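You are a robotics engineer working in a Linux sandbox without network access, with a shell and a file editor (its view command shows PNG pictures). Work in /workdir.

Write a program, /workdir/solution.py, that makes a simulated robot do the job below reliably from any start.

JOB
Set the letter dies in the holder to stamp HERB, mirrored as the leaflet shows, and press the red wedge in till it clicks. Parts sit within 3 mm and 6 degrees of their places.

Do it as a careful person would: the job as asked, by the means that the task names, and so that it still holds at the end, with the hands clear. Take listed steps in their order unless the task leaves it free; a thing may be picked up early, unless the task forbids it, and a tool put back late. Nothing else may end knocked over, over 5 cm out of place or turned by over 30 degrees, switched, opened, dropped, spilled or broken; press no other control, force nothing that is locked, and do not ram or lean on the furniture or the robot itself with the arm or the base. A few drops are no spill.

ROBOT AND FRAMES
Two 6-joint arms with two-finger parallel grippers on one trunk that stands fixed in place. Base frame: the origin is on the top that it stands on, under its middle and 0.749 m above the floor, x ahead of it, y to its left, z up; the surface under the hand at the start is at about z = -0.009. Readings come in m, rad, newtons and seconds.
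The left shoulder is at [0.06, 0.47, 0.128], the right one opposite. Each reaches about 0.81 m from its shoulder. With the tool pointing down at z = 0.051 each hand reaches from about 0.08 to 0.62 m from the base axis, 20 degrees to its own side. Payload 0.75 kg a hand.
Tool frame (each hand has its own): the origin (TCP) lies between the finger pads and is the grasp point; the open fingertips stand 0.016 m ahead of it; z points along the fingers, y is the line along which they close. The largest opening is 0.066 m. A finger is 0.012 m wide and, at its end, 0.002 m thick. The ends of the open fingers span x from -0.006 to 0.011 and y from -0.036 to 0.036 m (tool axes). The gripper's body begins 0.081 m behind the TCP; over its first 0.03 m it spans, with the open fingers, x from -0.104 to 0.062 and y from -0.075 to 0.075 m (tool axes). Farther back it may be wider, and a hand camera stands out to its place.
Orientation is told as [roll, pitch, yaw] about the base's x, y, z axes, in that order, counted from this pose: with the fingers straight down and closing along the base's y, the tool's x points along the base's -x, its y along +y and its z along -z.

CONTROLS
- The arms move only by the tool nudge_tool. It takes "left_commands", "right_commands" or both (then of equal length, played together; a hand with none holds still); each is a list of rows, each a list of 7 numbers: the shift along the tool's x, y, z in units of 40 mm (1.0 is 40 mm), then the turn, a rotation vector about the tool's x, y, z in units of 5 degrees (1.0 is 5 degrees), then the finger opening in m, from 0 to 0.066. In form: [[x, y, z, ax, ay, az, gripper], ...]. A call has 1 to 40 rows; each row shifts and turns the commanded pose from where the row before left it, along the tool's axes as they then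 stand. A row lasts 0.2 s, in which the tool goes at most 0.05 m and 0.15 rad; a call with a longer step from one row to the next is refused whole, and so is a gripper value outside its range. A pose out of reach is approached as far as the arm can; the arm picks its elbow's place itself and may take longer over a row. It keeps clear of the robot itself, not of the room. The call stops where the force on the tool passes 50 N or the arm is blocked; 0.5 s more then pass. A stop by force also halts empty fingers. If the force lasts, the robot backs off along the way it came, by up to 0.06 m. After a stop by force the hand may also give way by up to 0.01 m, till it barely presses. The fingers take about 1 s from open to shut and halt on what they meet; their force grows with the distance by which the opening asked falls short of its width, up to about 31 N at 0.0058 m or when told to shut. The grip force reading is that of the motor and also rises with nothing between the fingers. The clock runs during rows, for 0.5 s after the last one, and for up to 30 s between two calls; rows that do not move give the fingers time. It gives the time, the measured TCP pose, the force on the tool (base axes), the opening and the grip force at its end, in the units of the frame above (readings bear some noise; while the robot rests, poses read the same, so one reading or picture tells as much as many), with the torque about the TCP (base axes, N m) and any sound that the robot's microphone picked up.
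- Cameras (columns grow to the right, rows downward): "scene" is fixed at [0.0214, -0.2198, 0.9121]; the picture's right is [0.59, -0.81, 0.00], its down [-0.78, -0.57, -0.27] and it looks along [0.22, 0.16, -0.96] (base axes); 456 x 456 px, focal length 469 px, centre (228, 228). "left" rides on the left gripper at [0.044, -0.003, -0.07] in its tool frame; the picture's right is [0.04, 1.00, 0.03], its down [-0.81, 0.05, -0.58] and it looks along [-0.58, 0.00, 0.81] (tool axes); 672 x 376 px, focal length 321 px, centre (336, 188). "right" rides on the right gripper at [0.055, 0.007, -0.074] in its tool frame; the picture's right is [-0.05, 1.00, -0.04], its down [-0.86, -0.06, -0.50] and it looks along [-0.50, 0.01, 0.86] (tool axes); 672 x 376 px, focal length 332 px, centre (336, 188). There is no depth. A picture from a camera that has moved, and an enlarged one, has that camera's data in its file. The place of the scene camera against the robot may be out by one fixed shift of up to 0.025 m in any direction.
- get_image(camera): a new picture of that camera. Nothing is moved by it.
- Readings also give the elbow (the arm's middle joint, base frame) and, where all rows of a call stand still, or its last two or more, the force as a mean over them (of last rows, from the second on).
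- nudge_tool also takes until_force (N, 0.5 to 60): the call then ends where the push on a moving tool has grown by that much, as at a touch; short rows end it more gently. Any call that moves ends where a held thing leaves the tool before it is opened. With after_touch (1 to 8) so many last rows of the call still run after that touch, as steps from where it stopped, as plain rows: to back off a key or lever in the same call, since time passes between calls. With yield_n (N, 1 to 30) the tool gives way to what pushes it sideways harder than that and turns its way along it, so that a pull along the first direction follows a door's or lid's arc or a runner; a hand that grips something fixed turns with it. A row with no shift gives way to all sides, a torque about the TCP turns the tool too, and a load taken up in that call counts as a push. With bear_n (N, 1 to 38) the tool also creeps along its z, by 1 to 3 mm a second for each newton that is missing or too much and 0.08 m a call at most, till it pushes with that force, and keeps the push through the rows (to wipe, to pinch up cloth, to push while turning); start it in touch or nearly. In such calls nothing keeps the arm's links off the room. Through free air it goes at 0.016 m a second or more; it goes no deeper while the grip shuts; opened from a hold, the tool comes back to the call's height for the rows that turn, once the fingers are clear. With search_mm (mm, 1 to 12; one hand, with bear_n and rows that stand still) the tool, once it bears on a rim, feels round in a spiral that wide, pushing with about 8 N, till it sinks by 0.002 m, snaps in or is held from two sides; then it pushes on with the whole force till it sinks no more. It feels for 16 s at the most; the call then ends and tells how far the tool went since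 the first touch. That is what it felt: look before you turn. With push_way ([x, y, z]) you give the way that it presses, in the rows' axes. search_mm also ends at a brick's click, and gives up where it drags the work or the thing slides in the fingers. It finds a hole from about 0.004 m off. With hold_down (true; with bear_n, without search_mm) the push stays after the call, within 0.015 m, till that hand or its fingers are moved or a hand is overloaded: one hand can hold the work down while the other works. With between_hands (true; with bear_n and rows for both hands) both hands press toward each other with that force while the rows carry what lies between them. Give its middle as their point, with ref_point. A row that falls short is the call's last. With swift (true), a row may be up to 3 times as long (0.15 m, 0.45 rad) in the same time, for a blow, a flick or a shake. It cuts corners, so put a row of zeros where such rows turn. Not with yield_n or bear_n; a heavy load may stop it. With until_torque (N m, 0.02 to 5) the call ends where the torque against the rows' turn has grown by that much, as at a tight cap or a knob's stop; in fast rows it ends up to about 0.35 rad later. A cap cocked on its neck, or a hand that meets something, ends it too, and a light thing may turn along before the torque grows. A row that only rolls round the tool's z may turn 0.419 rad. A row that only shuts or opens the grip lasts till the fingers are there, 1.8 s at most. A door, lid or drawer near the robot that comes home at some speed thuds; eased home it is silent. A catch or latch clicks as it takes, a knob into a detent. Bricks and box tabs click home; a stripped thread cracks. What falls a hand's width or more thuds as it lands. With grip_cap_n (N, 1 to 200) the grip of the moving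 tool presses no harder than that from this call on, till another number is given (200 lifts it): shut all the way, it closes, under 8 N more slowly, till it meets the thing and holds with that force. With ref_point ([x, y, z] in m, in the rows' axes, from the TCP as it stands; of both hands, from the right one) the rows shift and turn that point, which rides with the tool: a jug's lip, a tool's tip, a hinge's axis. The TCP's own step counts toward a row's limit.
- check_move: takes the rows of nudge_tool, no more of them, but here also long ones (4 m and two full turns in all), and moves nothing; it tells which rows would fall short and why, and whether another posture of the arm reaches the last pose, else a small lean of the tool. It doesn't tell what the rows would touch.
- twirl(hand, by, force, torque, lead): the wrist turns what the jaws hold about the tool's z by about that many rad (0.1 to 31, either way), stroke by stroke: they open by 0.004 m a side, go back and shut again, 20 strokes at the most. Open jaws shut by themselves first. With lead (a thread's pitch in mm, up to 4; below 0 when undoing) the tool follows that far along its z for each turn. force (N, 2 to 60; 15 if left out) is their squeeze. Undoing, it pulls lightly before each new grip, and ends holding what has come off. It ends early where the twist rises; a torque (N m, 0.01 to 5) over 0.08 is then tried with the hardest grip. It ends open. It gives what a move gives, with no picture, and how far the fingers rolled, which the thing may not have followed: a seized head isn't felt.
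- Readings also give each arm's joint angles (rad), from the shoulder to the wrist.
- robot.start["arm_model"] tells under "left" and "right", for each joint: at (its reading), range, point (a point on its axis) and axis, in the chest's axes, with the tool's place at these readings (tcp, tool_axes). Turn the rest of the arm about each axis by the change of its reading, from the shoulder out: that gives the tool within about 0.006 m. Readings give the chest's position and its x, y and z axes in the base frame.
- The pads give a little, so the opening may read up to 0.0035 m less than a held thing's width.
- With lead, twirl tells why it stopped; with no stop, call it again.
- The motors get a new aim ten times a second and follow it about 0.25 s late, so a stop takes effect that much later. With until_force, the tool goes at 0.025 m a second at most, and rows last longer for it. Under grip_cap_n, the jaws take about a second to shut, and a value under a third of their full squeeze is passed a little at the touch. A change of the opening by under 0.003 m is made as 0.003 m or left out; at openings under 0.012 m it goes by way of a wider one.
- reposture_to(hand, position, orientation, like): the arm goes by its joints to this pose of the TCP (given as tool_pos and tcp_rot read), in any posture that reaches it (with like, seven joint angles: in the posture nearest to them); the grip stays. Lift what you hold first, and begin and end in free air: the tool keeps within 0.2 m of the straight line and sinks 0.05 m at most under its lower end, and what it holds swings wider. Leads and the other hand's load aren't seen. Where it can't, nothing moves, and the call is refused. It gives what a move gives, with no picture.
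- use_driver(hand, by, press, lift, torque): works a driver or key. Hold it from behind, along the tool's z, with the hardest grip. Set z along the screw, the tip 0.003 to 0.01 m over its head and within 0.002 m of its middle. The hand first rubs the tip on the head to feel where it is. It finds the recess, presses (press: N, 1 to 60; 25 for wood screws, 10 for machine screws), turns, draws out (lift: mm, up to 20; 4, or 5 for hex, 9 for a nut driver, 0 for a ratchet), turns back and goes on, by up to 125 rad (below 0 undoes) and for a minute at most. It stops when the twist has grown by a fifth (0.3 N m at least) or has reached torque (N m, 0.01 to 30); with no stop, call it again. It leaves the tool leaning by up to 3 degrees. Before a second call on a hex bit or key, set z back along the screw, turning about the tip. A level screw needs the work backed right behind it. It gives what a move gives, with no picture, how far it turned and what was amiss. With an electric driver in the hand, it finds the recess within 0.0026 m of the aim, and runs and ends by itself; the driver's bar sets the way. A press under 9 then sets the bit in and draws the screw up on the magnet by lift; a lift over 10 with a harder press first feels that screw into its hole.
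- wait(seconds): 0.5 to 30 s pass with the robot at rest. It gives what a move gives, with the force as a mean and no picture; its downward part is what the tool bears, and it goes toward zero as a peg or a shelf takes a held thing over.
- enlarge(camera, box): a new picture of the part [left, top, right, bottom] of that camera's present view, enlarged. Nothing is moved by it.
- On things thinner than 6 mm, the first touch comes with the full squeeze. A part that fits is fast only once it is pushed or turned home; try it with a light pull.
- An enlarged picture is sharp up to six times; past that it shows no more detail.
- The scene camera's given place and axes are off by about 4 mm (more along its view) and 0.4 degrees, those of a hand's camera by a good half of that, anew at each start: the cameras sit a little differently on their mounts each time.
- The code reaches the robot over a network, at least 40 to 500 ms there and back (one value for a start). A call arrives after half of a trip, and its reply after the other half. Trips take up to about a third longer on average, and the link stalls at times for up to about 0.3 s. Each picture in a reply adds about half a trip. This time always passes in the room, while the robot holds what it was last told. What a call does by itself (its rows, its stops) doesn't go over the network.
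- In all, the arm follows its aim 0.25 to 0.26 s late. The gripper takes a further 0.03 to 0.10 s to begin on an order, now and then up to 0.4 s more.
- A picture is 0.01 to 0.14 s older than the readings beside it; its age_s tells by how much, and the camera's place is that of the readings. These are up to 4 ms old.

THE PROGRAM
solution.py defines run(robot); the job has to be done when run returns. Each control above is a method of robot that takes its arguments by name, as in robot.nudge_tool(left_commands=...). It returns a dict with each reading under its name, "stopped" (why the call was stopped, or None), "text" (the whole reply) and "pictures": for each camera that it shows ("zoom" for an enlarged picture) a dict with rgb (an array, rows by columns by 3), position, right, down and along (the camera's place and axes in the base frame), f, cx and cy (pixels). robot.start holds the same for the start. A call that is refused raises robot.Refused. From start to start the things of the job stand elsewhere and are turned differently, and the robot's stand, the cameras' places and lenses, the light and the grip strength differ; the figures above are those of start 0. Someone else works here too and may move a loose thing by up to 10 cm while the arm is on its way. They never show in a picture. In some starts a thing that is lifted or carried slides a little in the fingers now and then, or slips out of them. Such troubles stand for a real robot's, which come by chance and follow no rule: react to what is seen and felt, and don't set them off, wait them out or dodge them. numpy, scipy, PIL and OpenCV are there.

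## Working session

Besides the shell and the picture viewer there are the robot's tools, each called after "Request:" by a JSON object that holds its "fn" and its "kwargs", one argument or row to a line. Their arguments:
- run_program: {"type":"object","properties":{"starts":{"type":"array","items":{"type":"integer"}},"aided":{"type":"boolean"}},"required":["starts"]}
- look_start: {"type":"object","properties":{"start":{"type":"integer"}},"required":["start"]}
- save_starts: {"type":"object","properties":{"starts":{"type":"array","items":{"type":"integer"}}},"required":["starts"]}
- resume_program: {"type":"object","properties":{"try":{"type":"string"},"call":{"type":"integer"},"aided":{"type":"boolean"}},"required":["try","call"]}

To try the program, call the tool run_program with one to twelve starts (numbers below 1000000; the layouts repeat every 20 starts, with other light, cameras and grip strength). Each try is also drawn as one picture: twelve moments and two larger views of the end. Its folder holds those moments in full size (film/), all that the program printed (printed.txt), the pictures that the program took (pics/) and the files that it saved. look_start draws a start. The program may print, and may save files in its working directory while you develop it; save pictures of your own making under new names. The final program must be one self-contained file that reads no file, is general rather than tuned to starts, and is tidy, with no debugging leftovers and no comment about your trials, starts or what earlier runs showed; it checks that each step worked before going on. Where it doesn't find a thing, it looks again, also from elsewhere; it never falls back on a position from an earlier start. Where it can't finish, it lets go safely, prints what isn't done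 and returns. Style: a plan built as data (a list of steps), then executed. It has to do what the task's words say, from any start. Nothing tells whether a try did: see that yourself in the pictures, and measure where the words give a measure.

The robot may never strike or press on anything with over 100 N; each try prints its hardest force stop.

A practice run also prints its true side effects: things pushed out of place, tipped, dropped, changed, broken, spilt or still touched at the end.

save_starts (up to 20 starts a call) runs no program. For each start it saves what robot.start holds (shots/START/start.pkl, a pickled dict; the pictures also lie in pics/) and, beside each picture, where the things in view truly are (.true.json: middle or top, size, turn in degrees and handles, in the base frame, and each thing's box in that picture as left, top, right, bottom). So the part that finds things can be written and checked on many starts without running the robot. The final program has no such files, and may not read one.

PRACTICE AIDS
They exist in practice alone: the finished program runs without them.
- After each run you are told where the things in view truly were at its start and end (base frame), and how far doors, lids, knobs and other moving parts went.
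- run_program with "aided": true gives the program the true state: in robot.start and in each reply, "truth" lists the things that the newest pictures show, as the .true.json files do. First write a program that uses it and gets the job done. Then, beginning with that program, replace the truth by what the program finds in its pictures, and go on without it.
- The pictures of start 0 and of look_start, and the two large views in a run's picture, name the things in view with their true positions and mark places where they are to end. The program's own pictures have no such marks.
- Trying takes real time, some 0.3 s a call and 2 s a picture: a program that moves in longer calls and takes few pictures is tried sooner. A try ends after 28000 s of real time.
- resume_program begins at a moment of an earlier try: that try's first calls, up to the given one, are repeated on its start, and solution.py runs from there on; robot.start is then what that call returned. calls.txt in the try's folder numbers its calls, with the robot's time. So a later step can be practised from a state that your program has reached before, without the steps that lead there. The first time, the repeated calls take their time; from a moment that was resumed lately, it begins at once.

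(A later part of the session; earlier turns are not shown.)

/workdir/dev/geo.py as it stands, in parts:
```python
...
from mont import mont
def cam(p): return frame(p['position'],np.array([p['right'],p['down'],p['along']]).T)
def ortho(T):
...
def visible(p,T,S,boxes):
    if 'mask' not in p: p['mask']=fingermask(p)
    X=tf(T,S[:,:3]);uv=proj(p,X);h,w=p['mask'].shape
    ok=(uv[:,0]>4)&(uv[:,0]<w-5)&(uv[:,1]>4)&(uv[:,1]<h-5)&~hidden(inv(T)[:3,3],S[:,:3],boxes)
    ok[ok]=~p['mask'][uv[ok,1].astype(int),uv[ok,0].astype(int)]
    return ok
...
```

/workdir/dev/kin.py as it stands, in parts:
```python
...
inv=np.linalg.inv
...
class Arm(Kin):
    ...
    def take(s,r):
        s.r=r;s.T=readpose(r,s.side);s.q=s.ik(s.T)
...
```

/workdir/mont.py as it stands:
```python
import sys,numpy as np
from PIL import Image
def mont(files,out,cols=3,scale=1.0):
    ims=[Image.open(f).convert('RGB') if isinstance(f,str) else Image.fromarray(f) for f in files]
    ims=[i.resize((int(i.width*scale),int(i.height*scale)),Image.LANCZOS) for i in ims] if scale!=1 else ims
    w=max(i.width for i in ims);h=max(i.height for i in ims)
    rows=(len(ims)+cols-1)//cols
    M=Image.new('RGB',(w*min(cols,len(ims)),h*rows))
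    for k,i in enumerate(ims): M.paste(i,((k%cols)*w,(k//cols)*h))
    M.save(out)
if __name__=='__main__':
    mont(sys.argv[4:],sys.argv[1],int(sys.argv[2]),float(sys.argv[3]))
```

```bash
mkdir -p /workdir/src && cd /workdir && cat > src/1_geometry.py <<'E'
"""Set the dies B, R, E, H in the soap stamp's holder and lock them with the red wedge.

Lengths are in mm, angles in rad. Things are found by fitting their edges to the
pictures; one Kalman filter holds their poses together with the errors of the arms
and the cameras. Parts go into the holder tilted, one edge first, along a wall.
"""
import itertools
import math
from collections import namedtuple

import cv2
import numpy as np
from numpy.linalg import inv, norm
from scipy.ndimage import gaussian_filter1d
from scipy.spatial import ConvexHull

PLAN = [
    ("survey", None),
    ("insert", "B"),
    ("insert", "R"),
    ("insert", "E"),
    ("insert", "H"),
    ("insert", "wedge"),
    ("press", "wedge"),
    ("inspect", None),
]


class Trouble(Exception):
    """A step did not work out."""


# ---------------------------------------------------------------- geometry

DEG = math.pi / 180
X, Y, Z = np.eye(3)
DOWN = np.diag([-1.0, 1.0, -1.0])


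def rot(vector):
    return cv2.Rodrigues(np.array(vector, float))[0]


def rotvec(R):
    axis = np.array([R[2, 1] - R[1, 2], R[0, 2] - R[2, 0], R[1, 0] - R[0, 1]]) / 2
    sine, cosine = norm(axis), (np.trace(R[:3, :3]) - 1) / 2
    if sine < 1e-9:
        return axis if cosine > 0 else cv2.Rodrigues(R[:3, :3].copy())[0].ravel()
    return axis * math.atan2(sine, cosine) / sine


def frame(position=(0, 0, 0), R=np.eye(3)):
    T = np.eye(4)
    T[:3, :3], T[:3, 3] = R, position
    return T


def twist(six):
    return frame(six[:3], rot(six[3:]))


def untwist(T):
    return np.r_[T[:3, 3], rotvec(T)]


def apply(T, points):
    return np.asarray(points) @ T[:3, :3].T + T[:3, 3]


def scaled(T, factor):
    return frame(T[:3, 3] * factor, T[:3, :3])


def raised(T, height):
    return frame(height * Z) @ T


def slope(function, size, step=1e-5):
    """Value and Jacobian of a function at the zero vector."""
    value = function(np.zeros(size))
    return value, np.stack([(function(d) - value) / step for d in np.eye(size) * step], -1)


# ---------------------------------------------------------------- shapes
# Each shape has its origin in the middle of its foot, at the nominal size. The
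# holder's x runs toward the red dot; a seated part has the holder's axes.

PLAIN, LETTER, RED = range(3)  # any edge; bright on its inner side; red on its inner side
RIM, FLOOR = 27.0, 15.0
SLOT_START, SLOT_END, SLOT_HALF = -43.2, 29.8, 14.5
POCKET_END, POCKET_HALF = 44.3, 10.35
SEATS = {"B": -34.1, "R": -16.0, "E": 1.5, "H": 19.6, "wedge": 37.05}
LETTERS = {  # the die's width, then the mirrored letter's outline and its holes
    "B": (17.15,
          [(7.2, 11.75), (1.2, 11.75), (-1.3, 11.4), (-3.4, 10.5), (-5.0, 8.3), (-5.6, 6.2),
           (-5.5, 4.2), (-4.9, 2.5), (-3.7, 0.9), (-5.6, -0.6), (-6.6, -2.0), (-7.1, -3.5),
           (-7.2, -5.7), (-6.8, -7.5), (-6.0, -9.0), (-4.9, -10.1), (-3.2, -11.2), (0, -11.75),
           (7.2, -11.75)],
          [(-2.7, -3.3), (-1.5, -2.5), (-0.4, -2.2), (3.1, -2.1), (3.1, -7.4), (-0.3, -7.4),
           (-2.0, -6.8), (-2.8, -6.0), (-3.1, -4.9)],
          [(3.1, 7.4), (3.1, 2.3), (0.9, 2.3), (-0.6, 3.1), (-1.4, 4.7), (-1.1, 6.4), (0.5, 7.4)]),
    "R": (18.35,
          [(7.9, 11.75), (0.9, 11.65), (-1.1, 10.7), (-2.9, 8.9), (-3.7, 6.8), (-3.9, 4.0),
           (-3.3, 1.7), (-1.5, -0.7), (-3.2, -3.1), (-7.85, -11.75), (-3.2, -11.75), (0.9, -4.3),
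           (2.2, -2.8), (4.1, -2.2), (4.1, -11.75), (7.9, -11.75)],
          [(1.2, 7.2), (2.7, 7.5), (4.0, 7.4), (4.0, 2.2), (2.0, 2.2), (0.6, 3.2), (0.2, 4.4),
           (0.3, 6.2)]),
    "E": (15.95,
          [(6.7, 11.75), (-6.3, 11.75), (-6.3, 7.35), (2.25, 7.35), (2.25, 2.3), (-6.1, 2.3),
           (-6.1, -2.1), (2.25, -2.1), (2.25, -7.3), (-6.7, -7.3), (-6.7, -11.75), (6.7, -11.75)]),
    "H": (19.55,
          [(8.5, 11.7), (4.45, 11.7), (4.45, 2.2), (-4.45, 2.2), (-4.45, 11.7), (-8.5, 11.7),
           (-8.5, -11.7), (-4.45, -11.7), (-4.45, -2.2), (4.45, -2.2), (4.45, -11.7),
           (8.5, -11.7)]),
    "A": (20.6,
          [(-1.2, 11.7), (-9.0, -11.7), (-5.3, -11.7), (-3.1, -5.3), (3.1, -5.3), (5.3, -11.7),
           (9.0, -11.7), (1.4, 11.7)],
          [(0.1, 3.9), (1.6, -0.9), (-1.4, -0.9)]),
    "S": (15.0,
          [(-0.7, 11.8), (-3.0, 11.3), (-5.5, 9.9), (-5.5, 4.6), (-2.6, 6.8), (-0.4, 7.4),
           (2.0, 6.7), (2.1, 4.9), (1.3, 3.9), (-2.8, 1.2), (-4.8, -0.8), (-6.0, -3.3),
           (-6.2, -5.7), (-5.7, -8.1), (-4.5, -10.1), (-2.5, -11.5), (-0.2, -11.9), (3.2, -11.3),
           (6.1, -9.4), (6.0, -3.5), (3.8, -6.0), (1.2, -7.4), (-1.2, -7.4), (-2.3, -5.6),
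           (-0.9, -3.2), (3.3, -0.3), (5.0, 1.5), (6.1, 3.7), (6.3, 5.6), (5.8, 8.0),
           (4.4, 10.1), (2.3, 11.3)]),
    "L": (14.1,
          [(5.7, 11.7), (2.0, 11.7), (2.0, -7.3), (-5.8, -7.3), (-5.8, -11.7), (5.7, -11.7)]),
}


def edge(a, b, spacing, kind=PLAIN):
    """Samples along an edge: rows of point (3), direction (3), inward way (3) and kind."""
    a, b = np.array(a, float), np.array(b, float)
    count = max(1, int(norm(b - a) / spacing))
    along = (b - a) / norm(b - a)
    points = a + np.outer(np.arange(1, count + 1) / (count + 1), b - a)
    return np.c_[points, np.tile(np.r_[along, np.cross(Z, along), kind], (count, 1))]


def outline(corners, z, spacing, kind=PLAIN):
    pairs = zip(corners, corners[1:] + corners[:1])
    return [edge((*a, z), (*b, z), spacing, kind) for a, b in pairs]


def rectangle(x, y):
    return [(-x, -y), (x, -y), (x, y), (-x, y)]


class Shape:
    """Edge samples, the boxes that hide what lies behind them, and the body's size."""

    def __init__(self, edges, boxes=(), size=(0, 0, 0)):
        self.samples = np.vstack(edges)
        self.boxes = np.array(boxes, float)
        self.size = np.array(size, float)
        self.middle = Z * self.size[2] / 2

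    def hides(self, eye, points, margin):
        hidden = np.zeros(len(points), bool)
        ray = eye - points + 1e-9
        for low, high in self.boxes:
            a, b = (low - margin - points) / ray, (high + margin - points) / ray
            hidden |= np.maximum(np.minimum(a, b).max(1), 0) < np.maximum(a, b).min(1)
        return hidden

    def seen_from(self, eye):
        points, kinds = self.samples[:, :3], self.samples[:, 9]
        grazing = (kinds != PLAIN) & (eye[2] - points[:, 2] < 0.2 * norm(eye - points, axis=1))
        return self.samples[~grazing & ~self.hides(eye, points, -0.3)]


class WedgeShape(Shape):
    """A red block whose foot tapers; its silhouette is an edge of the red kind."""

    def __init__(self):
        rings = [(rectangle(5.45, 9.65), 0.3), (rectangle(6.65, 9.8), 5.8),
                 (rectangle(6.65, 9.8), 24.1)]
        edges = outline(*rings[0], 1.2) + outline(*rings[2], 1.2)
        for (lower, z0), (upper, z1) in zip(rings, rings[1:]):
            edges += [edge((*a, z0), (*b, z1), 1.2) for a, b in zip(lower, upper)]
        super().__init__(edges, [((-6.9, -10, 0), (6.9, 10, 24.4))], (13.8, 20, 24.4))
        self.samples[:, 6:9] = (self.middle - self.samples[:, :3]) / 10
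        self.faces = ConvexHull([(*c, z) for ring, z in rings for c in ring]).equations
        self.on_face = abs(self.samples[:, :3] @ self.faces[:, :3].T + self.faces[:, 3]) < 1e-6

    def seen_from(self, eye):
        front = self.faces @ np.r_[eye, 1] > 0
        samples = self.samples.copy()
        samples[(self.on_face & ~front).any(1), 9] = RED
        return samples[(self.on_face & front).any(1)]


def die_shape(width, *contours):
    corners = rectangle(width / 2 - 0.15, 13.85)
    edges = outline(corners, 24.8, 2) + outline(corners, 0.1, 2)
    edges += [edge((*c, 0), (*c, 25), 2.5) for c in corners]
    for contour in contours:
        edges += outline(contour, 28.05, 1.1, LETTER)
    half = width / 2
    boxes = [((-half, -14, 0), (half, 14, 25)), ((1 - half, -12, 0), (half - 1, 12, 28))]
    return Shape(edges, boxes, (width, 28, 28))


def holder_shape():
    slot = [(-43.45, -14.75), (29.95, -14.75), (29.95, -10.5), (44.45, -10.5),
            (44.45, 10.5), (29.95, 10.5), (29.95, 14.75), (-43.45, 14.75)]
    dot = [(53 + 3.8 * math.cos(a), 3.8 * math.sin(a)) for a in np.arange(20) * math.pi / 10]
    floor = outline(slot, 15.3, 3)
    edges = outline(rectangle(70, 35.5), 14.35, 3) + outline(rectangle(70, 35.5), 2.85, 6)
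    edges += outline(rectangle(58.25, 28), RIM, 3) + outline(rectangle(58.25, 28), 14.35, 6)
    edges += outline(slot, RIM, 1.5) + [floor[0], floor[6], floor[7]] + outline(dot, RIM, 9, RED)
    boxes = [((-70, -35.6, 0), (70, 35.6, 14.4)), ((-58.2, -28, 0), (-43.4, 28, RIM)),
             ((44.4, -28, 0), (58.2, 28, RIM)), ((-58.2, -28, 0), (58.2, -14.7, RIM)),
             ((-58.2, 14.7, 0), (58.2, 28, RIM)), ((29.9, -28, 0), (58.2, -10.45, RIM)),
             ((29.9, 10.45, 0), (58.2, 28, RIM))]
    return Shape(edges, boxes, (140, 72, RIM))


SHAPES = {name: die_shape(*data) for name, data in LETTERS.items()}
SHAPES.update(wedge=WedgeShape(), holder=holder_shape())
TIP = np.array([2.5, 0, 15.6])  # midway between the fingers' ends, in the tool frame


def finger_corners(opening, side, back):
    """A finger's section, `back` behind its end: inner far, inner near, outer near, outer far."""
    far, near = -2.45 - 0.347 * back, 7.45 + 0.198 * back
    inner, outer = opening / 2 - 0.2 + 0.093 * back, opening / 2 + 1.3 + 0.449 * back
    return np.array([(x, side * y, TIP[2] - back)
                     for x, y in ((far, inner), (near, inner), (near, outer), (far, outer))])


def fingers_shape(opening):
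    edges = []
    for side in (1, -1):
        end, middle, upper = (finger_corners(opening, side, back) for back in (0, 25, 40))
        edges += [edge(end[0], upper[0], 1.5), edge(end[2], middle[2], 1.2),
                  edge(end[0], end[1], 0.7)]
    return Shape(edges)


def resting(name, up):
    """A thing's pose in a frame under its middle when its axis `up` points upward."""
    shape = SHAPES[name]
    R = rot(np.cross(up, Z) * math.pi / 2) if up[2] > -0.5 else rot(math.pi * Y)
    return frame(Z * abs(shape.size @ up) / 2, R) @ frame(-shape.middle)


E
cat > src/2_view.py <<'E'
# ---------------------------------------------------------------- pictures

Fit = namedtuple("Fit", "quality change information misfit")
NO_FIT = Fit(0.0, np.zeros(6), np.zeros((6, 6)), 1.0)


def camera_pose(picture):
    u, _, vt = np.linalg.svd(np.array([picture[k] for k in ("right", "down", "along")]).T)
    return frame(np.array(picture["position"]) * 1000, u @ vt)


class View:
    """One picture, and the fitting of shapes to it. Poses are in the camera's frame."""

    def __init__(self, camera, picture):
        self.camera, self.read = camera, camera_pose(picture)
        self.f, self.centre = picture["f"], np.array([picture["cx"], picture["cy"]]) - 0.5
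        self.rgb = np.asarray(picture["rgb"], np.float32)
        self.size = np.array(self.rgb.shape[1::-1])
        self.covered = np.zeros(self.rgb.shape[:2], np.uint8)
        r, g, b = cv2.split(self.rgb)
        self.redness = (r - g) / (r + g + 20)
        self.channels = [*cv2.split(22 * np.sqrt(self.rgb + 10)), 0.3 * (r - 0.35 * b),
                         100 * np.clip(self.redness, -0.05, 0.4)]
        self.maps = {0: self.edge_maps()}

    def edge_maps(self):
        """For each kind of edge, a complex picture of the edges' direction and clarity."""
        smooth = [cv2.GaussianBlur(c, (0, 0), 0.8) for c in self.channels]
        g = [(cv2.Sobel(c, -1, 1, 0) + 1j * cv2.Sobel(c, -1, 0, 1)) / 8 for c in smooth]
        doubled = self.blur(sum(c * c for c in g[:3]), 0.8)
        energy = self.blur(sum(abs(c) ** 2 for c in g[:3]), 0.8).real
        signed = [c / np.sqrt(abs(c) ** 2 + 12) for c in g[3:]]
        return np.array([doubled / (energy + 12), *signed], np.complex64)

    @staticmethod
    def blur(image, sigma):
        parts = cv2.GaussianBlur(np.dstack([image.real, image.imag]), (0, 0), sigma)
        return parts[..., 0] + 1j * parts[..., 1]

    def project(self, T, points):
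        p = apply(T, points)
        return p[..., :2] / np.maximum(p[..., 2:], 1) * self.f + self.centre

    def ray(self, pixel):
        return np.r_[(pixel - self.centre) / self.f, 1]

    def shows(self, pixels):
        inside = ((pixels > 3) & (pixels < self.size - 4)).all(-1)
        u, v = np.moveaxis(np.clip(pixels, 0, self.size - 1).astype(int), -1, 0)
        return inside & (self.covered[v, u] == 0)

    def cover(self, T, points):
        hull = cv2.convexHull(np.int32(np.clip(self.project(T, points), -2e4, 2e4)))
        cv2.fillConvexPoly(self.covered, hull, 1)
        cv2.polylines(self.covered, [hull], True, 1, 9)

    def trace(self, T, samples):
        """The samples' pixels and their unit normals, toward the inner side."""
        points = samples[:, :3]
        pixels = self.project(T, points)
        along = self.project(T, points + 0.1 * samples[:, 3:6]) - pixels
        inward = self.project(T, points + 0.1 * samples[:, 6:9]) - pixels
        normals = along[:, ::-1] * (1, -1) / (norm(along, axis=1)[:, None] + 1e-12)
        return pixels, normals * np.where((normals * inward).sum(1) < 0, -1, 1)[:, None]

    def score(self, T, samples, reach=0, stride=1):
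        """How well the samples lie on edges at the best shift within reach, and that shift."""
        level = stride if reach else 0
        if level not in self.maps:
            self.maps[level] = np.array([self.blur(m, 0.6 * stride) for m in self.maps[0]])
            self.maps[level][:, self.covered > 0] = 0
            self.maps[level][:, [0, -1]] = self.maps[level][:, :, [0, -1]] = 0
        pixels, normals = self.trace(T, samples)
        kinds = samples[:, 9].astype(int)
        wanted = np.complex64(normals[:, 0] - 1j * normals[:, 1])
        wanted[kinds == PLAIN] **= 2
        shifts = stride * np.arange(-math.ceil(reach / stride), math.ceil(reach / stride) + 1)
        u, v = (np.clip(np.rint(pixels[:, [k]]).astype(int) + shifts, 0, self.size[k] - 1)
                for k in (0, 1))
        rows = (kinds[:, None] * self.size[1] + v) * self.size[0]
        found = self.maps[level].take(rows[:, None, :] + u[:, :, None])
        scores = np.einsum("n,nuv->uv", wanted, found).real / len(samples)
        return scores.max(), shifts[list(np.unravel_index(scores.argmax(), scores.shape))]

    def search(self, T, samples, prior):
        """The change of pose, within what the prior allows, that puts the shape on its edges."""
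        root = np.linalg.cholesky(prior)
        pixels, J = slope(lambda d: self.project(T @ twist(root @ d), samples[:, :3]), 6)
        drift = J.mean(0)
        reach = np.clip(3.2 * norm(drift, 2), 4, 150)
        stride = int(np.clip(min(reach / 10, np.ptp(pixels, axis=0).max() / 20), 1, 5))
        to_shift = np.linalg.pinv(drift)
        in_place = np.eye(6) - to_shift @ drift
        _, sizes, ways = np.linalg.svd(J.reshape(-1, 6) @ in_place, full_matrices=False)
        counts = np.minimum(1.8 * sizes / math.sqrt(len(samples)) / max(stride, 2), 6).astype(int)
        grids = [np.linspace(-2.6, 2.6, 2 * n + 1) * n / (n + 0.3) for n in counts]
        few = samples[::len(samples) // 200 + 1]
        results = []
        for steps in itertools.product(*grids):
            if norm(steps) < 3.2:
                change = in_place @ ways.T @ steps
                score, shift = self.score(T @ twist(root @ change), few, reach, stride)
                change = change + to_shift @ shift
                results.append((score * (1 - 0.005 * change @ change), root @ change))
        return max(results, key=lambda r: r[0])[1], stride

    def nearest_edges(self, pixels, normals, kinds, width):
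        """The way along each normal to the edge nearby, and how far to trust it."""
        steps = np.arange(-3 * width - 3, 3 * width + 3.1, 0.5)
        aside = np.array([-1.2, 0, 1.2])[:, None, None] * (normals[:, ::-1] * (1, -1))
        grid = (pixels + aside)[:, :, None] + steps[:, None] * normals[:, None]
        grid = np.float32(grid).reshape(-1, len(steps), 2)
        cuts = [cv2.remap(c, grid, None, cv2.INTER_LINEAR, borderMode=cv2.BORDER_REPLICATE)
                for c in self.channels]
        cuts = np.reshape(cuts, (5, 3, len(pixels), -1)).mean(1)
        rise = 2 * gaussian_filter1d(cuts, 1.2, order=1, mode="nearest")
        energy = np.array([(rise[:3] ** 2).mean(0), *np.maximum(rise[3:], 0) ** 2])
        energy = gaussian_filter1d(energy[kinds, np.arange(len(kinds))], 1.2)
        window = np.exp(-0.5 * (steps / width) ** 2)
        total = energy @ window + 1e-9
        offsets = energy @ (window * steps) / total
        spread = energy @ (window * steps ** 2) / total - offsets ** 2
        return offsets, total / (total + 6 * window.sum()) / (spread + 0.3)

    def fit(self, T, visible, prior):
        """Fit a shape expected at T. `visible` gives the samples in view at a pose."""
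        samples = visible(T)
        if len(samples) < 20:
            return NO_FIT
        change, stride = self.search(T, samples, prior)
        stiffness = inv(prior)
        for width in [w for w in (5, 4, 3, 2) if w <= stride + 1] + [1.5, 1.2, 1.2]:
            samples = visible(T @ twist(change))
            if len(samples) < 20:
                return NO_FIT
            kinds = samples[:, 9].astype(int)
            _, J = slope(lambda d: self.project(T @ twist(change + d), samples[:, :3]), 6)
            for _ in range(3):
                pixels, normals = self.trace(T @ twist(change), samples)
                offsets, weights = self.nearest_edges(pixels, normals, kinds, width)
                weights *= np.where(kinds == PLAIN, 0.6, 1) / (1 + (2 * offsets / width) ** 2)
                across = np.einsum("nk,nkj->nj", normals, J)
                information = across.T @ (across * weights[:, None])
                pull = 1.4 * across.T @ (weights * offsets) - stiffness @ change
                change = change + np.linalg.solve(information + stiffness, pull)
        T = T @ twist(change)
        quality, marked = self.score(T, samples)[0], kinds != PLAIN
        if marked.sum() < 25:
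            return Fit(quality, change, information, 1.0)
        quality = (quality + self.score(T, samples[marked])[0]) / 2
        return Fit(quality, change, information, np.minimum(offsets[marked] ** 2, 1).mean())

    def blobs(self, density):
        """Pixels of red and of brass patches; density is the picture's pixels per mm."""
        r, g, b = cv2.split(cv2.GaussianBlur(self.rgb, (0, 0), 0.8))
        ground = cv2.medianBlur(np.uint8(self.rgb), 2 * min(int(45 * density), 100) + 1)
        r0, g0, _ = cv2.split(np.float32(ground))
        redness = (r - g) / (r + g + 20)
        red = (redness > 0.2) & (g - b < 0.45 * (r - g))
        brass = (redness > np.minimum((r0 - g0) / (r0 + g0 + 20) + 0.07, 0.03)) & (redness > -0.05)
        brass &= (g - b > 0.1 * (g + b + 20)) & ((r > 1.3 * r0) | (g < 0.7 * g0)) & ~red
        join = np.ones((2 * int(2.5 * density) + 1,) * 2, np.uint8)
        found = []
        for kind, mask, least in ((RED, red, 15), (LETTER, brass, 100)):
            mask = cv2.morphologyEx(np.uint8(mask & (self.covered == 0)), cv2.MORPH_CLOSE, join)
            _, labels, stats, _ = cv2.connectedComponentsWithStats(mask)
            for label, area in enumerate(stats[:, 4] / density ** 2):
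                if label and least < area < 5000:
                    pixels = np.argwhere(labels == label)[:, ::-1]
                    longest = np.linalg.eigh(np.cov(pixels.T))[1][:, 1]
                    parts = np.array_split(pixels[np.argsort(pixels @ longest)], area // 1250 + 1)
                    found += [(kind, part.mean(0)) for part in parts]
        return found


E
cat > dev/t_blob.py <<'E'
import sys,json,pickle;sys.path.insert(0,'.')
exec(open('src/1_geometry.py').read()+open('src/2_view.py').read())
from mont import mont
ims=[]
for i in range(20):
    p=pickle.load(open(f'shots/{i}/start.pkl','rb'))['pictures']['scene'];v=View('scene',p)
    d=v.f/norm(v.read[:3,3]-[280,-50,0]);im=p['rgb'].copy()
    for k,px in v.blobs(d):
        r=v.read[:3,:3]@v.ray(px);P=v.read[:3,3]+r*(10-v.read[2,3])/r[2]
        if 0<P[0]<560 and abs(P[1])<450: cv2.circle(im,tuple(np.int32(px)),12,(255,0,255) if k==RED else (0,0,255),1)
    for z in(0,50,100,200,300):cv2.circle(im,tuple(np.int32(v.project(inv(v.read),[0,0,z]))),2,(255,255,0),-1)
    ims.append(im)
mont([ims[i] for i in(2,7,10,13,14,17)],'pics/a.png',3)
E
python3 dev/t_blob.py
```

```text
(no output)
```

View /workdir/pics/a.png

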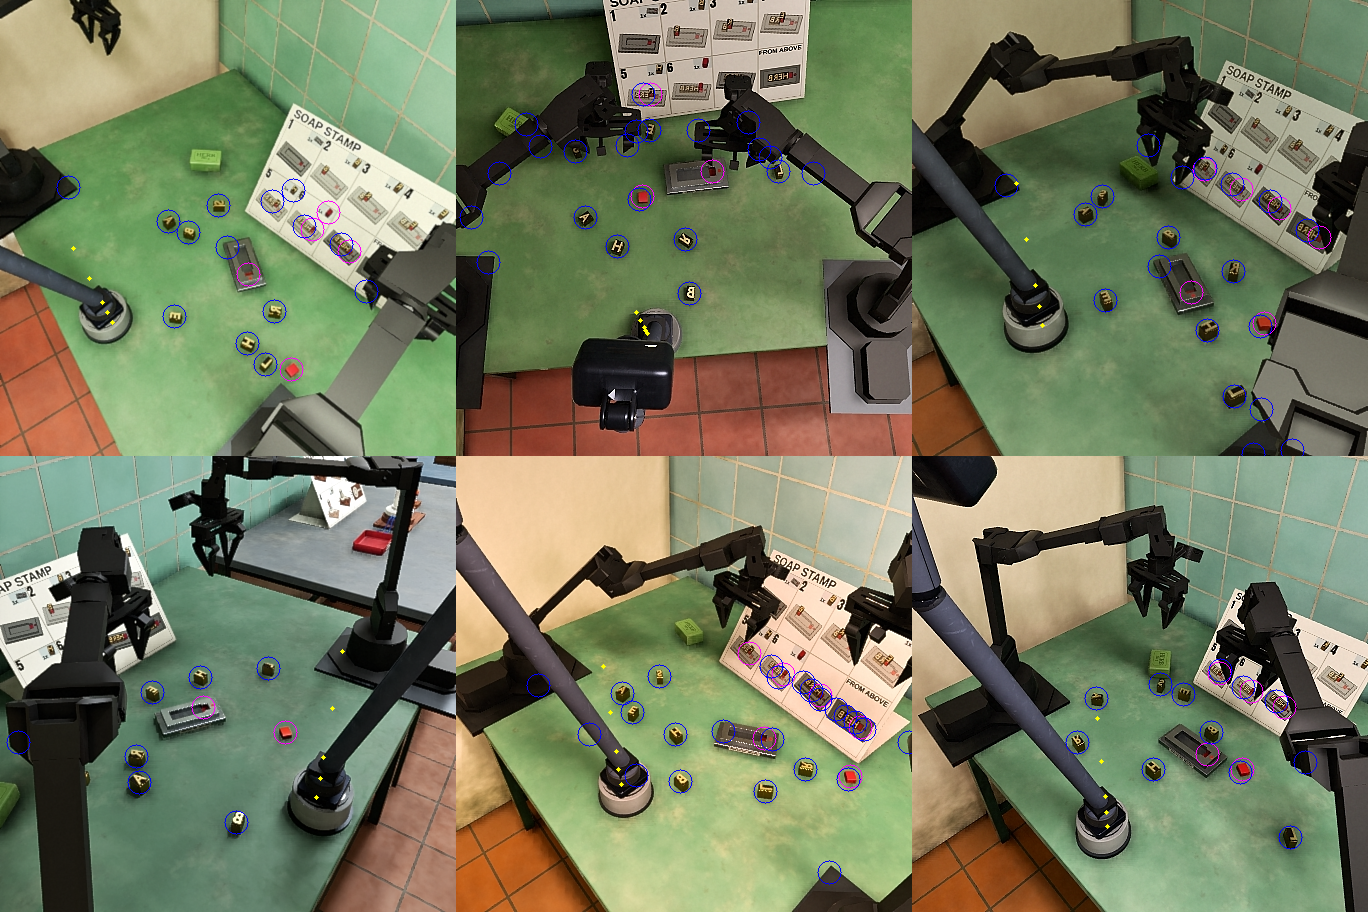

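```bash
cd /workdir && ls -la . src dev runs && cat src/1_geometry.py
```

```text
.:
total 40
drwxr-xr-x  8 agent agent 4096 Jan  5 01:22 .
drwxr-xr-x 22 root  root  4096 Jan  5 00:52 ..
drwxr-xr-x  2 agent agent 4096 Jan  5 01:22 dev
-rw-r--r--  1 agent agent  617 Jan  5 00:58 mont.py
drwxr-xr-x  2 agent agent 4096 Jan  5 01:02 pics
drwxr-xr-x 10 agent agent 4096 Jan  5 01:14 runs
drwxr-xr-x 22 agent agent 4096 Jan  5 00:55 shots
-rw-r--r--  1 agent agent 3926 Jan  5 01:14 solution.py
drwxr-xr-x  2 agent agent 4096 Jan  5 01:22 src
drwxr-xr-x  3 agent agent 4096 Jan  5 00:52 start0

dev:
total 268228
drwxr-xr-x 2 agent agent     4096 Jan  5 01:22 .
drwxr-xr-x 8 agent agent     4096 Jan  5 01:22 ..
-rw-r--r-- 1 agent agent      890 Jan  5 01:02 a1.py
-rw-r--r-- 1 agent agent      894 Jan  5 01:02 a2.py
-rw-r--r-- 1 agent agent      699 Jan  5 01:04 a3.py
-rw-r--r-- 1 agent agent     2003 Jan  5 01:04 a4.py
-rw-r--r-- 1 agent agent     1648 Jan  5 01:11 a5.py
-rw-r--r-- 1 agent agent     1364 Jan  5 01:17 a6.py
-rw-r--r-- 1 agent agent 79041678 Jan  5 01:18 die_views.pkl
-rw-r--r-- 1 agent agent 79041712 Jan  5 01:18 die_views2.pkl
-rw-r--r-- 1 agent agent     2071 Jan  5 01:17 g_die.py
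-rw-r--r-- 1 agent agent     1680 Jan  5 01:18 g_die2.py
-rw-r--r-- 1 agent agent     2236 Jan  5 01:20 g_finger.py
-rw-r--r-- 1 agent agent     1724 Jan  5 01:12 g_holder.py
-rw-r--r-- 1 agent agent      890 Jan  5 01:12 g_holder2.py
-rw-r--r-- 1 agent agent     1796 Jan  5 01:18 g_wedge.py
-rw-r--r-- 1 agent agent     5774 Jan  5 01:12 geo.py
-rw-r--r-- 1 agent agent 59260011 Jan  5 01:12 holder_views.pkl
-rw-r--r-- 1 agent agent 57232877 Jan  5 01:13 holder_views2.pkl
-rw-r--r-- 1 agent agent      928 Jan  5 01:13 k1.py
-rw-r--r-- 1 agent agent     1723 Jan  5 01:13 k2.py
-rw-r--r-- 1 agent agent     2339 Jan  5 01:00 kin.py
-rw-r--r-- 1 agent agent      720 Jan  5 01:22 t_blob.py

runs:
total 40
drwxr-xr-x 10 agent agent 4096 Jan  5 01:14 .
drwxr-xr-x  8 agent agent 4096 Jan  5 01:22 ..
drwxr-xr-x  3 agent agent 4096 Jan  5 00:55 002_start1
drwxr-xr-x  4 agent agent 4096 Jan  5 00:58 003_start1
drwxr-xr-x  4 agent agent 4096 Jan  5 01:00 004_start1
drwxr-xr-x  4 agent agent 4096 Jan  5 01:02 005_start1
drwxr-xr-x  4 agent agent 4096 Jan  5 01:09 006_start12
drwxr-xr-x  4 agent agent 4096 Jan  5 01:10 006_start5
drwxr-xr-x  4 agent agent 4096 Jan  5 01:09 006_start7
drwxr-xr-x  4 agent agent 4096 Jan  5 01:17 007_start4

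src:
total 32
drwxr-xr-x 2 agent agent  4096 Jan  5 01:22 .
drwxr-xr-x 8 agent agent  4096 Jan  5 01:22 ..
-rw-r--r-- 1 agent agent 10108 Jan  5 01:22 1_geometry.py
-rw-r--r-- 1 agent agent  9606 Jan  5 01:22 2_view.py
"""Set the dies B, R, E, H in the soap stamp's holder and lock them with the red wedge.

Lengths are in mm, angles in rad. Things are found by fitting their edges to the
pictures; one Kalman filter holds their poses together with the errors of the arms
and the cameras. Parts go into the holder tilted, one edge first, along a wall.
"""
import itertools
import math
from collections import namedtuple

import cv2
import numpy as np
from numpy.linalg import inv, norm
from scipy.ndimage import gaussian_filter1d
from scipy.spatial import ConvexHull

PLAN = [
    ("survey", None),
    ("insert", "B"),
    ("insert", "R"),
    ("insert", "E"),
    ("insert", "H"),
    ("insert", "wedge"),
    ("press", "wedge"),
    ("inspect", None),
]


class Trouble(Exception):
    """A step did not work out."""


# ---------------------------------------------------------------- geometry

DEG = math.pi / 180
X, Y, Z = np.eye(3)
DOWN = np.diag([-1.0, 1.0, -1.0])


def rot(vector):
    return cv2.Rodrigues(np.array(vector, float))[0]


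def rotvec(R):
    axis = np.array([R[2, 1] - R[1, 2], R[0, 2] - R[2, 0], R[1, 0] - R[0, 1]]) / 2
    sine, cosine = norm(axis), (np.trace(R[:3, :3]) - 1) / 2
    if sine < 1e-9:
        return axis if cosine > 0 else cv2.Rodrigues(R[:3, :3].copy())[0].ravel()
    return axis * math.atan2(sine, cosine) / sine


def frame(position=(0, 0, 0), R=np.eye(3)):
    T = np.eye(4)
    T[:3, :3], T[:3, 3] = R, position
    return T


def twist(six):
    return frame(six[:3], rot(six[3:]))


def untwist(T):
    return np.r_[T[:3, 3], rotvec(T)]


def apply(T, points):
    return np.asarray(points) @ T[:3, :3].T + T[:3, 3]


def scaled(T, factor):
    return frame(T[:3, 3] * factor, T[:3, :3])


def raised(T, height):
    return frame(height * Z) @ T


def slope(function, size, step=1e-5):
    """Value and Jacobian of a function at the zero vector."""
    value = function(np.zeros(size))
    return value, np.stack([(function(d) - value) / step for d in np.eye(size) * step], -1)


# ---------------------------------------------------------------- shapes
# Each shape has its origin in the middle of its foot, at the nominal size. The
# holder's x runs toward the red dot; a seated part has the holder's axes.

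PLAIN, LETTER, RED = range(3)  # any edge; bright on its inner side; red on its inner side
RIM, FLOOR = 27.0, 15.0
SLOT_START, SLOT_END, SLOT_HALF = -43.2, 29.8, 14.5
POCKET_END, POCKET_HALF = 44.3, 10.35
SEATS = {"B": -34.1, "R": -16.0, "E": 1.5, "H": 19.6, "wedge": 37.05}
LETTERS = {  # the die's width, then the mirrored letter's outline and its holes
    "B": (17.15,
          [(7.2, 11.75), (1.2, 11.75), (-1.3, 11.4), (-3.4, 10.5), (-5.0, 8.3), (-5.6, 6.2),
           (-5.5, 4.2), (-4.9, 2.5), (-3.7, 0.9), (-5.6, -0.6), (-6.6, -2.0), (-7.1, -3.5),
           (-7.2, -5.7), (-6.8, -7.5), (-6.0, -9.0), (-4.9, -10.1), (-3.2, -11.2), (0, -11.75),
           (7.2, -11.75)],
          [(-2.7, -3.3), (-1.5, -2.5), (-0.4, -2.2), (3.1, -2.1), (3.1, -7.4), (-0.3, -7.4),
           (-2.0, -6.8), (-2.8, -6.0), (-3.1, -4.9)],
          [(3.1, 7.4), (3.1, 2.3), (0.9, 2.3), (-0.6, 3.1), (-1.4, 4.7), (-1.1, 6.4), (0.5, 7.4)]),
    "R": (18.35,
          [(7.9, 11.75), (0.9, 11.65), (-1.1, 10.7), (-2.9, 8.9), (-3.7, 6.8), (-3.9, 4.0),
           (-3.3, 1.7), (-1.5, -0.7), (-3.2, -3.1), (-7.85, -11.75), (-3.2, -11.75), (0.9, -4.3),
           (2.2, -2.8), (4.1, -2.2), (4.1, -11.75), (7.9, -11.75)],
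          [(1.2, 7.2), (2.7, 7.5), (4.0, 7.4), (4.0, 2.2), (2.0, 2.2), (0.6, 3.2), (0.2, 4.4),
           (0.3, 6.2)]),
    "E": (15.95,
          [(6.7, 11.75), (-6.3, 11.75), (-6.3, 7.35), (2.25, 7.35), (2.25, 2.3), (-6.1, 2.3),
           (-6.1, -2.1), (2.25, -2.1), (2.25, -7.3), (-6.7, -7.3), (-6.7, -11.75), (6.7, -11.75)]),
    "H": (19.55,
          [(8.5, 11.7), (4.45, 11.7), (4.45, 2.2), (-4.45, 2.2), (-4.45, 11.7), (-8.5, 11.7),
           (-8.5, -11.7), (-4.45, -11.7), (-4.45, -2.2), (4.45, -2.2), (4.45, -11.7),
           (8.5, -11.7)]),
    "A": (20.6,
          [(-1.2, 11.7), (-9.0, -11.7), (-5.3, -11.7), (-3.1, -5.3), (3.1, -5.3), (5.3, -11.7),
           (9.0, -11.7), (1.4, 11.7)],
          [(0.1, 3.9), (1.6, -0.9), (-1.4, -0.9)]),
    "S": (15.0,
          [(-0.7, 11.8), (-3.0, 11.3), (-5.5, 9.9), (-5.5, 4.6), (-2.6, 6.8), (-0.4, 7.4),
           (2.0, 6.7), (2.1, 4.9), (1.3, 3.9), (-2.8, 1.2), (-4.8, -0.8), (-6.0, -3.3),
           (-6.2, -5.7), (-5.7, -8.1), (-4.5, -10.1), (-2.5, -11.5), (-0.2, -11.9), (3.2, -11.3),
           (6.1, -9.4), (6.0, -3.5), (3.8, -6.0), (1.2, -7.4), (-1.2, -7.4), (-2.3, -5.6),
           (-0.9, -3.2), (3.3, -0.3), (5.0, 1.5), (6.1, 3.7), (6.3, 5.6), (5.8, 8.0),
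           (4.4, 10.1), (2.3, 11.3)]),
    "L": (14.1,
          [(5.7, 11.7), (2.0, 11.7), (2.0, -7.3), (-5.8, -7.3), (-5.8, -11.7), (5.7, -11.7)]),
}


def edge(a, b, spacing, kind=PLAIN):
    """Samples along an edge: rows of point (3), direction (3), inward way (3) and kind."""
    a, b = np.array(a, float), np.array(b, float)
    count = max(1, int(norm(b - a) / spacing))
    along = (b - a) / norm(b - a)
    points = a + np.outer(np.arange(1, count + 1) / (count + 1), b - a)
    return np.c_[points, np.tile(np.r_[along, np.cross(Z, along), kind], (count, 1))]


def outline(corners, z, spacing, kind=PLAIN):
    pairs = zip(corners, corners[1:] + corners[:1])
    return [edge((*a, z), (*b, z), spacing, kind) for a, b in pairs]


def rectangle(x, y):
    return [(-x, -y), (x, -y), (x, y), (-x, y)]


class Shape:
    """Edge samples, the boxes that hide what lies behind them, and the body's size."""

    def __init__(self, edges, boxes=(), size=(0, 0, 0)):
        self.samples = np.vstack(edges)
        self.boxes = np.array(boxes, float)
        self.size = np.array(size, float)
        self.middle = Z * self.size[2] / 2

    def hides(self, eye, points, margin):
        hidden = np.zeros(len(points), bool)
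        ray = eye - points + 1e-9
        for low, high in self.boxes:
            a, b = (low - margin - points) / ray, (high + margin - points) / ray
            hidden |= np.maximum(np.minimum(a, b).max(1), 0) < np.maximum(a, b).min(1)
        return hidden

    def seen_from(self, eye):
        points, kinds = self.samples[:, :3], self.samples[:, 9]
        grazing = (kinds != PLAIN) & (eye[2] - points[:, 2] < 0.2 * norm(eye - points, axis=1))
        return self.samples[~grazing & ~self.hides(eye, points, -0.3)]


class WedgeShape(Shape):
    """A red block whose foot tapers; its silhouette is an edge of the red kind."""

    def __init__(self):
        rings = [(rectangle(5.45, 9.65), 0.3), (rectangle(6.65, 9.8), 5.8),
                 (rectangle(6.65, 9.8), 24.1)]
        edges = outline(*rings[0], 1.2) + outline(*rings[2], 1.2)
        for (lower, z0), (upper, z1) in zip(rings, rings[1:]):
            edges += [edge((*a, z0), (*b, z1), 1.2) for a, b in zip(lower, upper)]
        super().__init__(edges, [((-6.9, -10, 0), (6.9, 10, 24.4))], (13.8, 20, 24.4))
        self.samples[:, 6:9] = (self.middle - self.samples[:, :3]) / 10
        self.faces = ConvexHull([(*c, z) for ring, z in rings for c in ring]).equations
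        self.on_face = abs(self.samples[:, :3] @ self.faces[:, :3].T + self.faces[:, 3]) < 1e-6

    def seen_from(self, eye):
        front = self.faces @ np.r_[eye, 1] > 0
        samples = self.samples.copy()
        samples[(self.on_face & ~front).any(1), 9] = RED
        return samples[(self.on_face & front).any(1)]


def die_shape(width, *contours):
    corners = rectangle(width / 2 - 0.15, 13.85)
    edges = outline(corners, 24.8, 2) + outline(corners, 0.1, 2)
    edges += [edge((*c, 0), (*c, 25), 2.5) for c in corners]
    for contour in contours:
        edges += outline(contour, 28.05, 1.1, LETTER)
    half = width / 2
    boxes = [((-half, -14, 0), (half, 14, 25)), ((1 - half, -12, 0), (half - 1, 12, 28))]
    return Shape(edges, boxes, (width, 28, 28))


def holder_shape():
    slot = [(-43.45, -14.75), (29.95, -14.75), (29.95, -10.5), (44.45, -10.5),
            (44.45, 10.5), (29.95, 10.5), (29.95, 14.75), (-43.45, 14.75)]
    dot = [(53 + 3.8 * math.cos(a), 3.8 * math.sin(a)) for a in np.arange(20) * math.pi / 10]
    floor = outline(slot, 15.3, 3)
    edges = outline(rectangle(70, 35.5), 14.35, 3) + outline(rectangle(70, 35.5), 2.85, 6)
    edges += outline(rectangle(58.25, 28), RIM, 3) + outline(rectangle(58.25, 28), 14.35, 6)
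    edges += outline(slot, RIM, 1.5) + [floor[0], floor[6], floor[7]] + outline(dot, RIM, 9, RED)
    boxes = [((-70, -35.6, 0), (70, 35.6, 14.4)), ((-58.2, -28, 0), (-43.4, 28, RIM)),
             ((44.4, -28, 0), (58.2, 28, RIM)), ((-58.2, -28, 0), (58.2, -14.7, RIM)),
             ((-58.2, 14.7, 0), (58.2, 28, RIM)), ((29.9, -28, 0), (58.2, -10.45, RIM)),
             ((29.9, 10.45, 0), (58.2, 28, RIM))]
    return Shape(edges, boxes, (140, 72, RIM))


SHAPES = {name: die_shape(*data) for name, data in LETTERS.items()}
SHAPES.update(wedge=WedgeShape(), holder=holder_shape())
TIP = np.array([2.5, 0, 15.6])  # midway between the fingers' ends, in the tool frame


def finger_corners(opening, side, back):
    """A finger's section, `back` behind its end: inner far, inner near, outer near, outer far."""
    far, near = -2.45 - 0.347 * back, 7.45 + 0.198 * back
    inner, outer = opening / 2 - 0.2 + 0.093 * back, opening / 2 + 1.3 + 0.449 * back
    return np.array([(x, side * y, TIP[2] - back)
                     for x, y in ((far, inner), (near, inner), (near, outer), (far, outer))])


def fingers_shape(opening):
    edges = []
    for side in (1, -1):
        end, middle, upper = (finger_corners(opening, side, back) for back in (0, 25, 40))
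        edges += [edge(end[0], upper[0], 1.5), edge(end[2], middle[2], 1.2),
                  edge(end[0], end[1], 0.7)]
    return Shape(edges)


def resting(name, up):
    """A thing's pose in a frame under its middle when its axis `up` points upward."""
    shape = SHAPES[name]
    R = rot(np.cross(up, Z) * math.pi / 2) if up[2] > -0.5 else rot(math.pi * Y)
    return frame(Z * abs(shape.size @ up) / 2, R) @ frame(-shape.middle)
```

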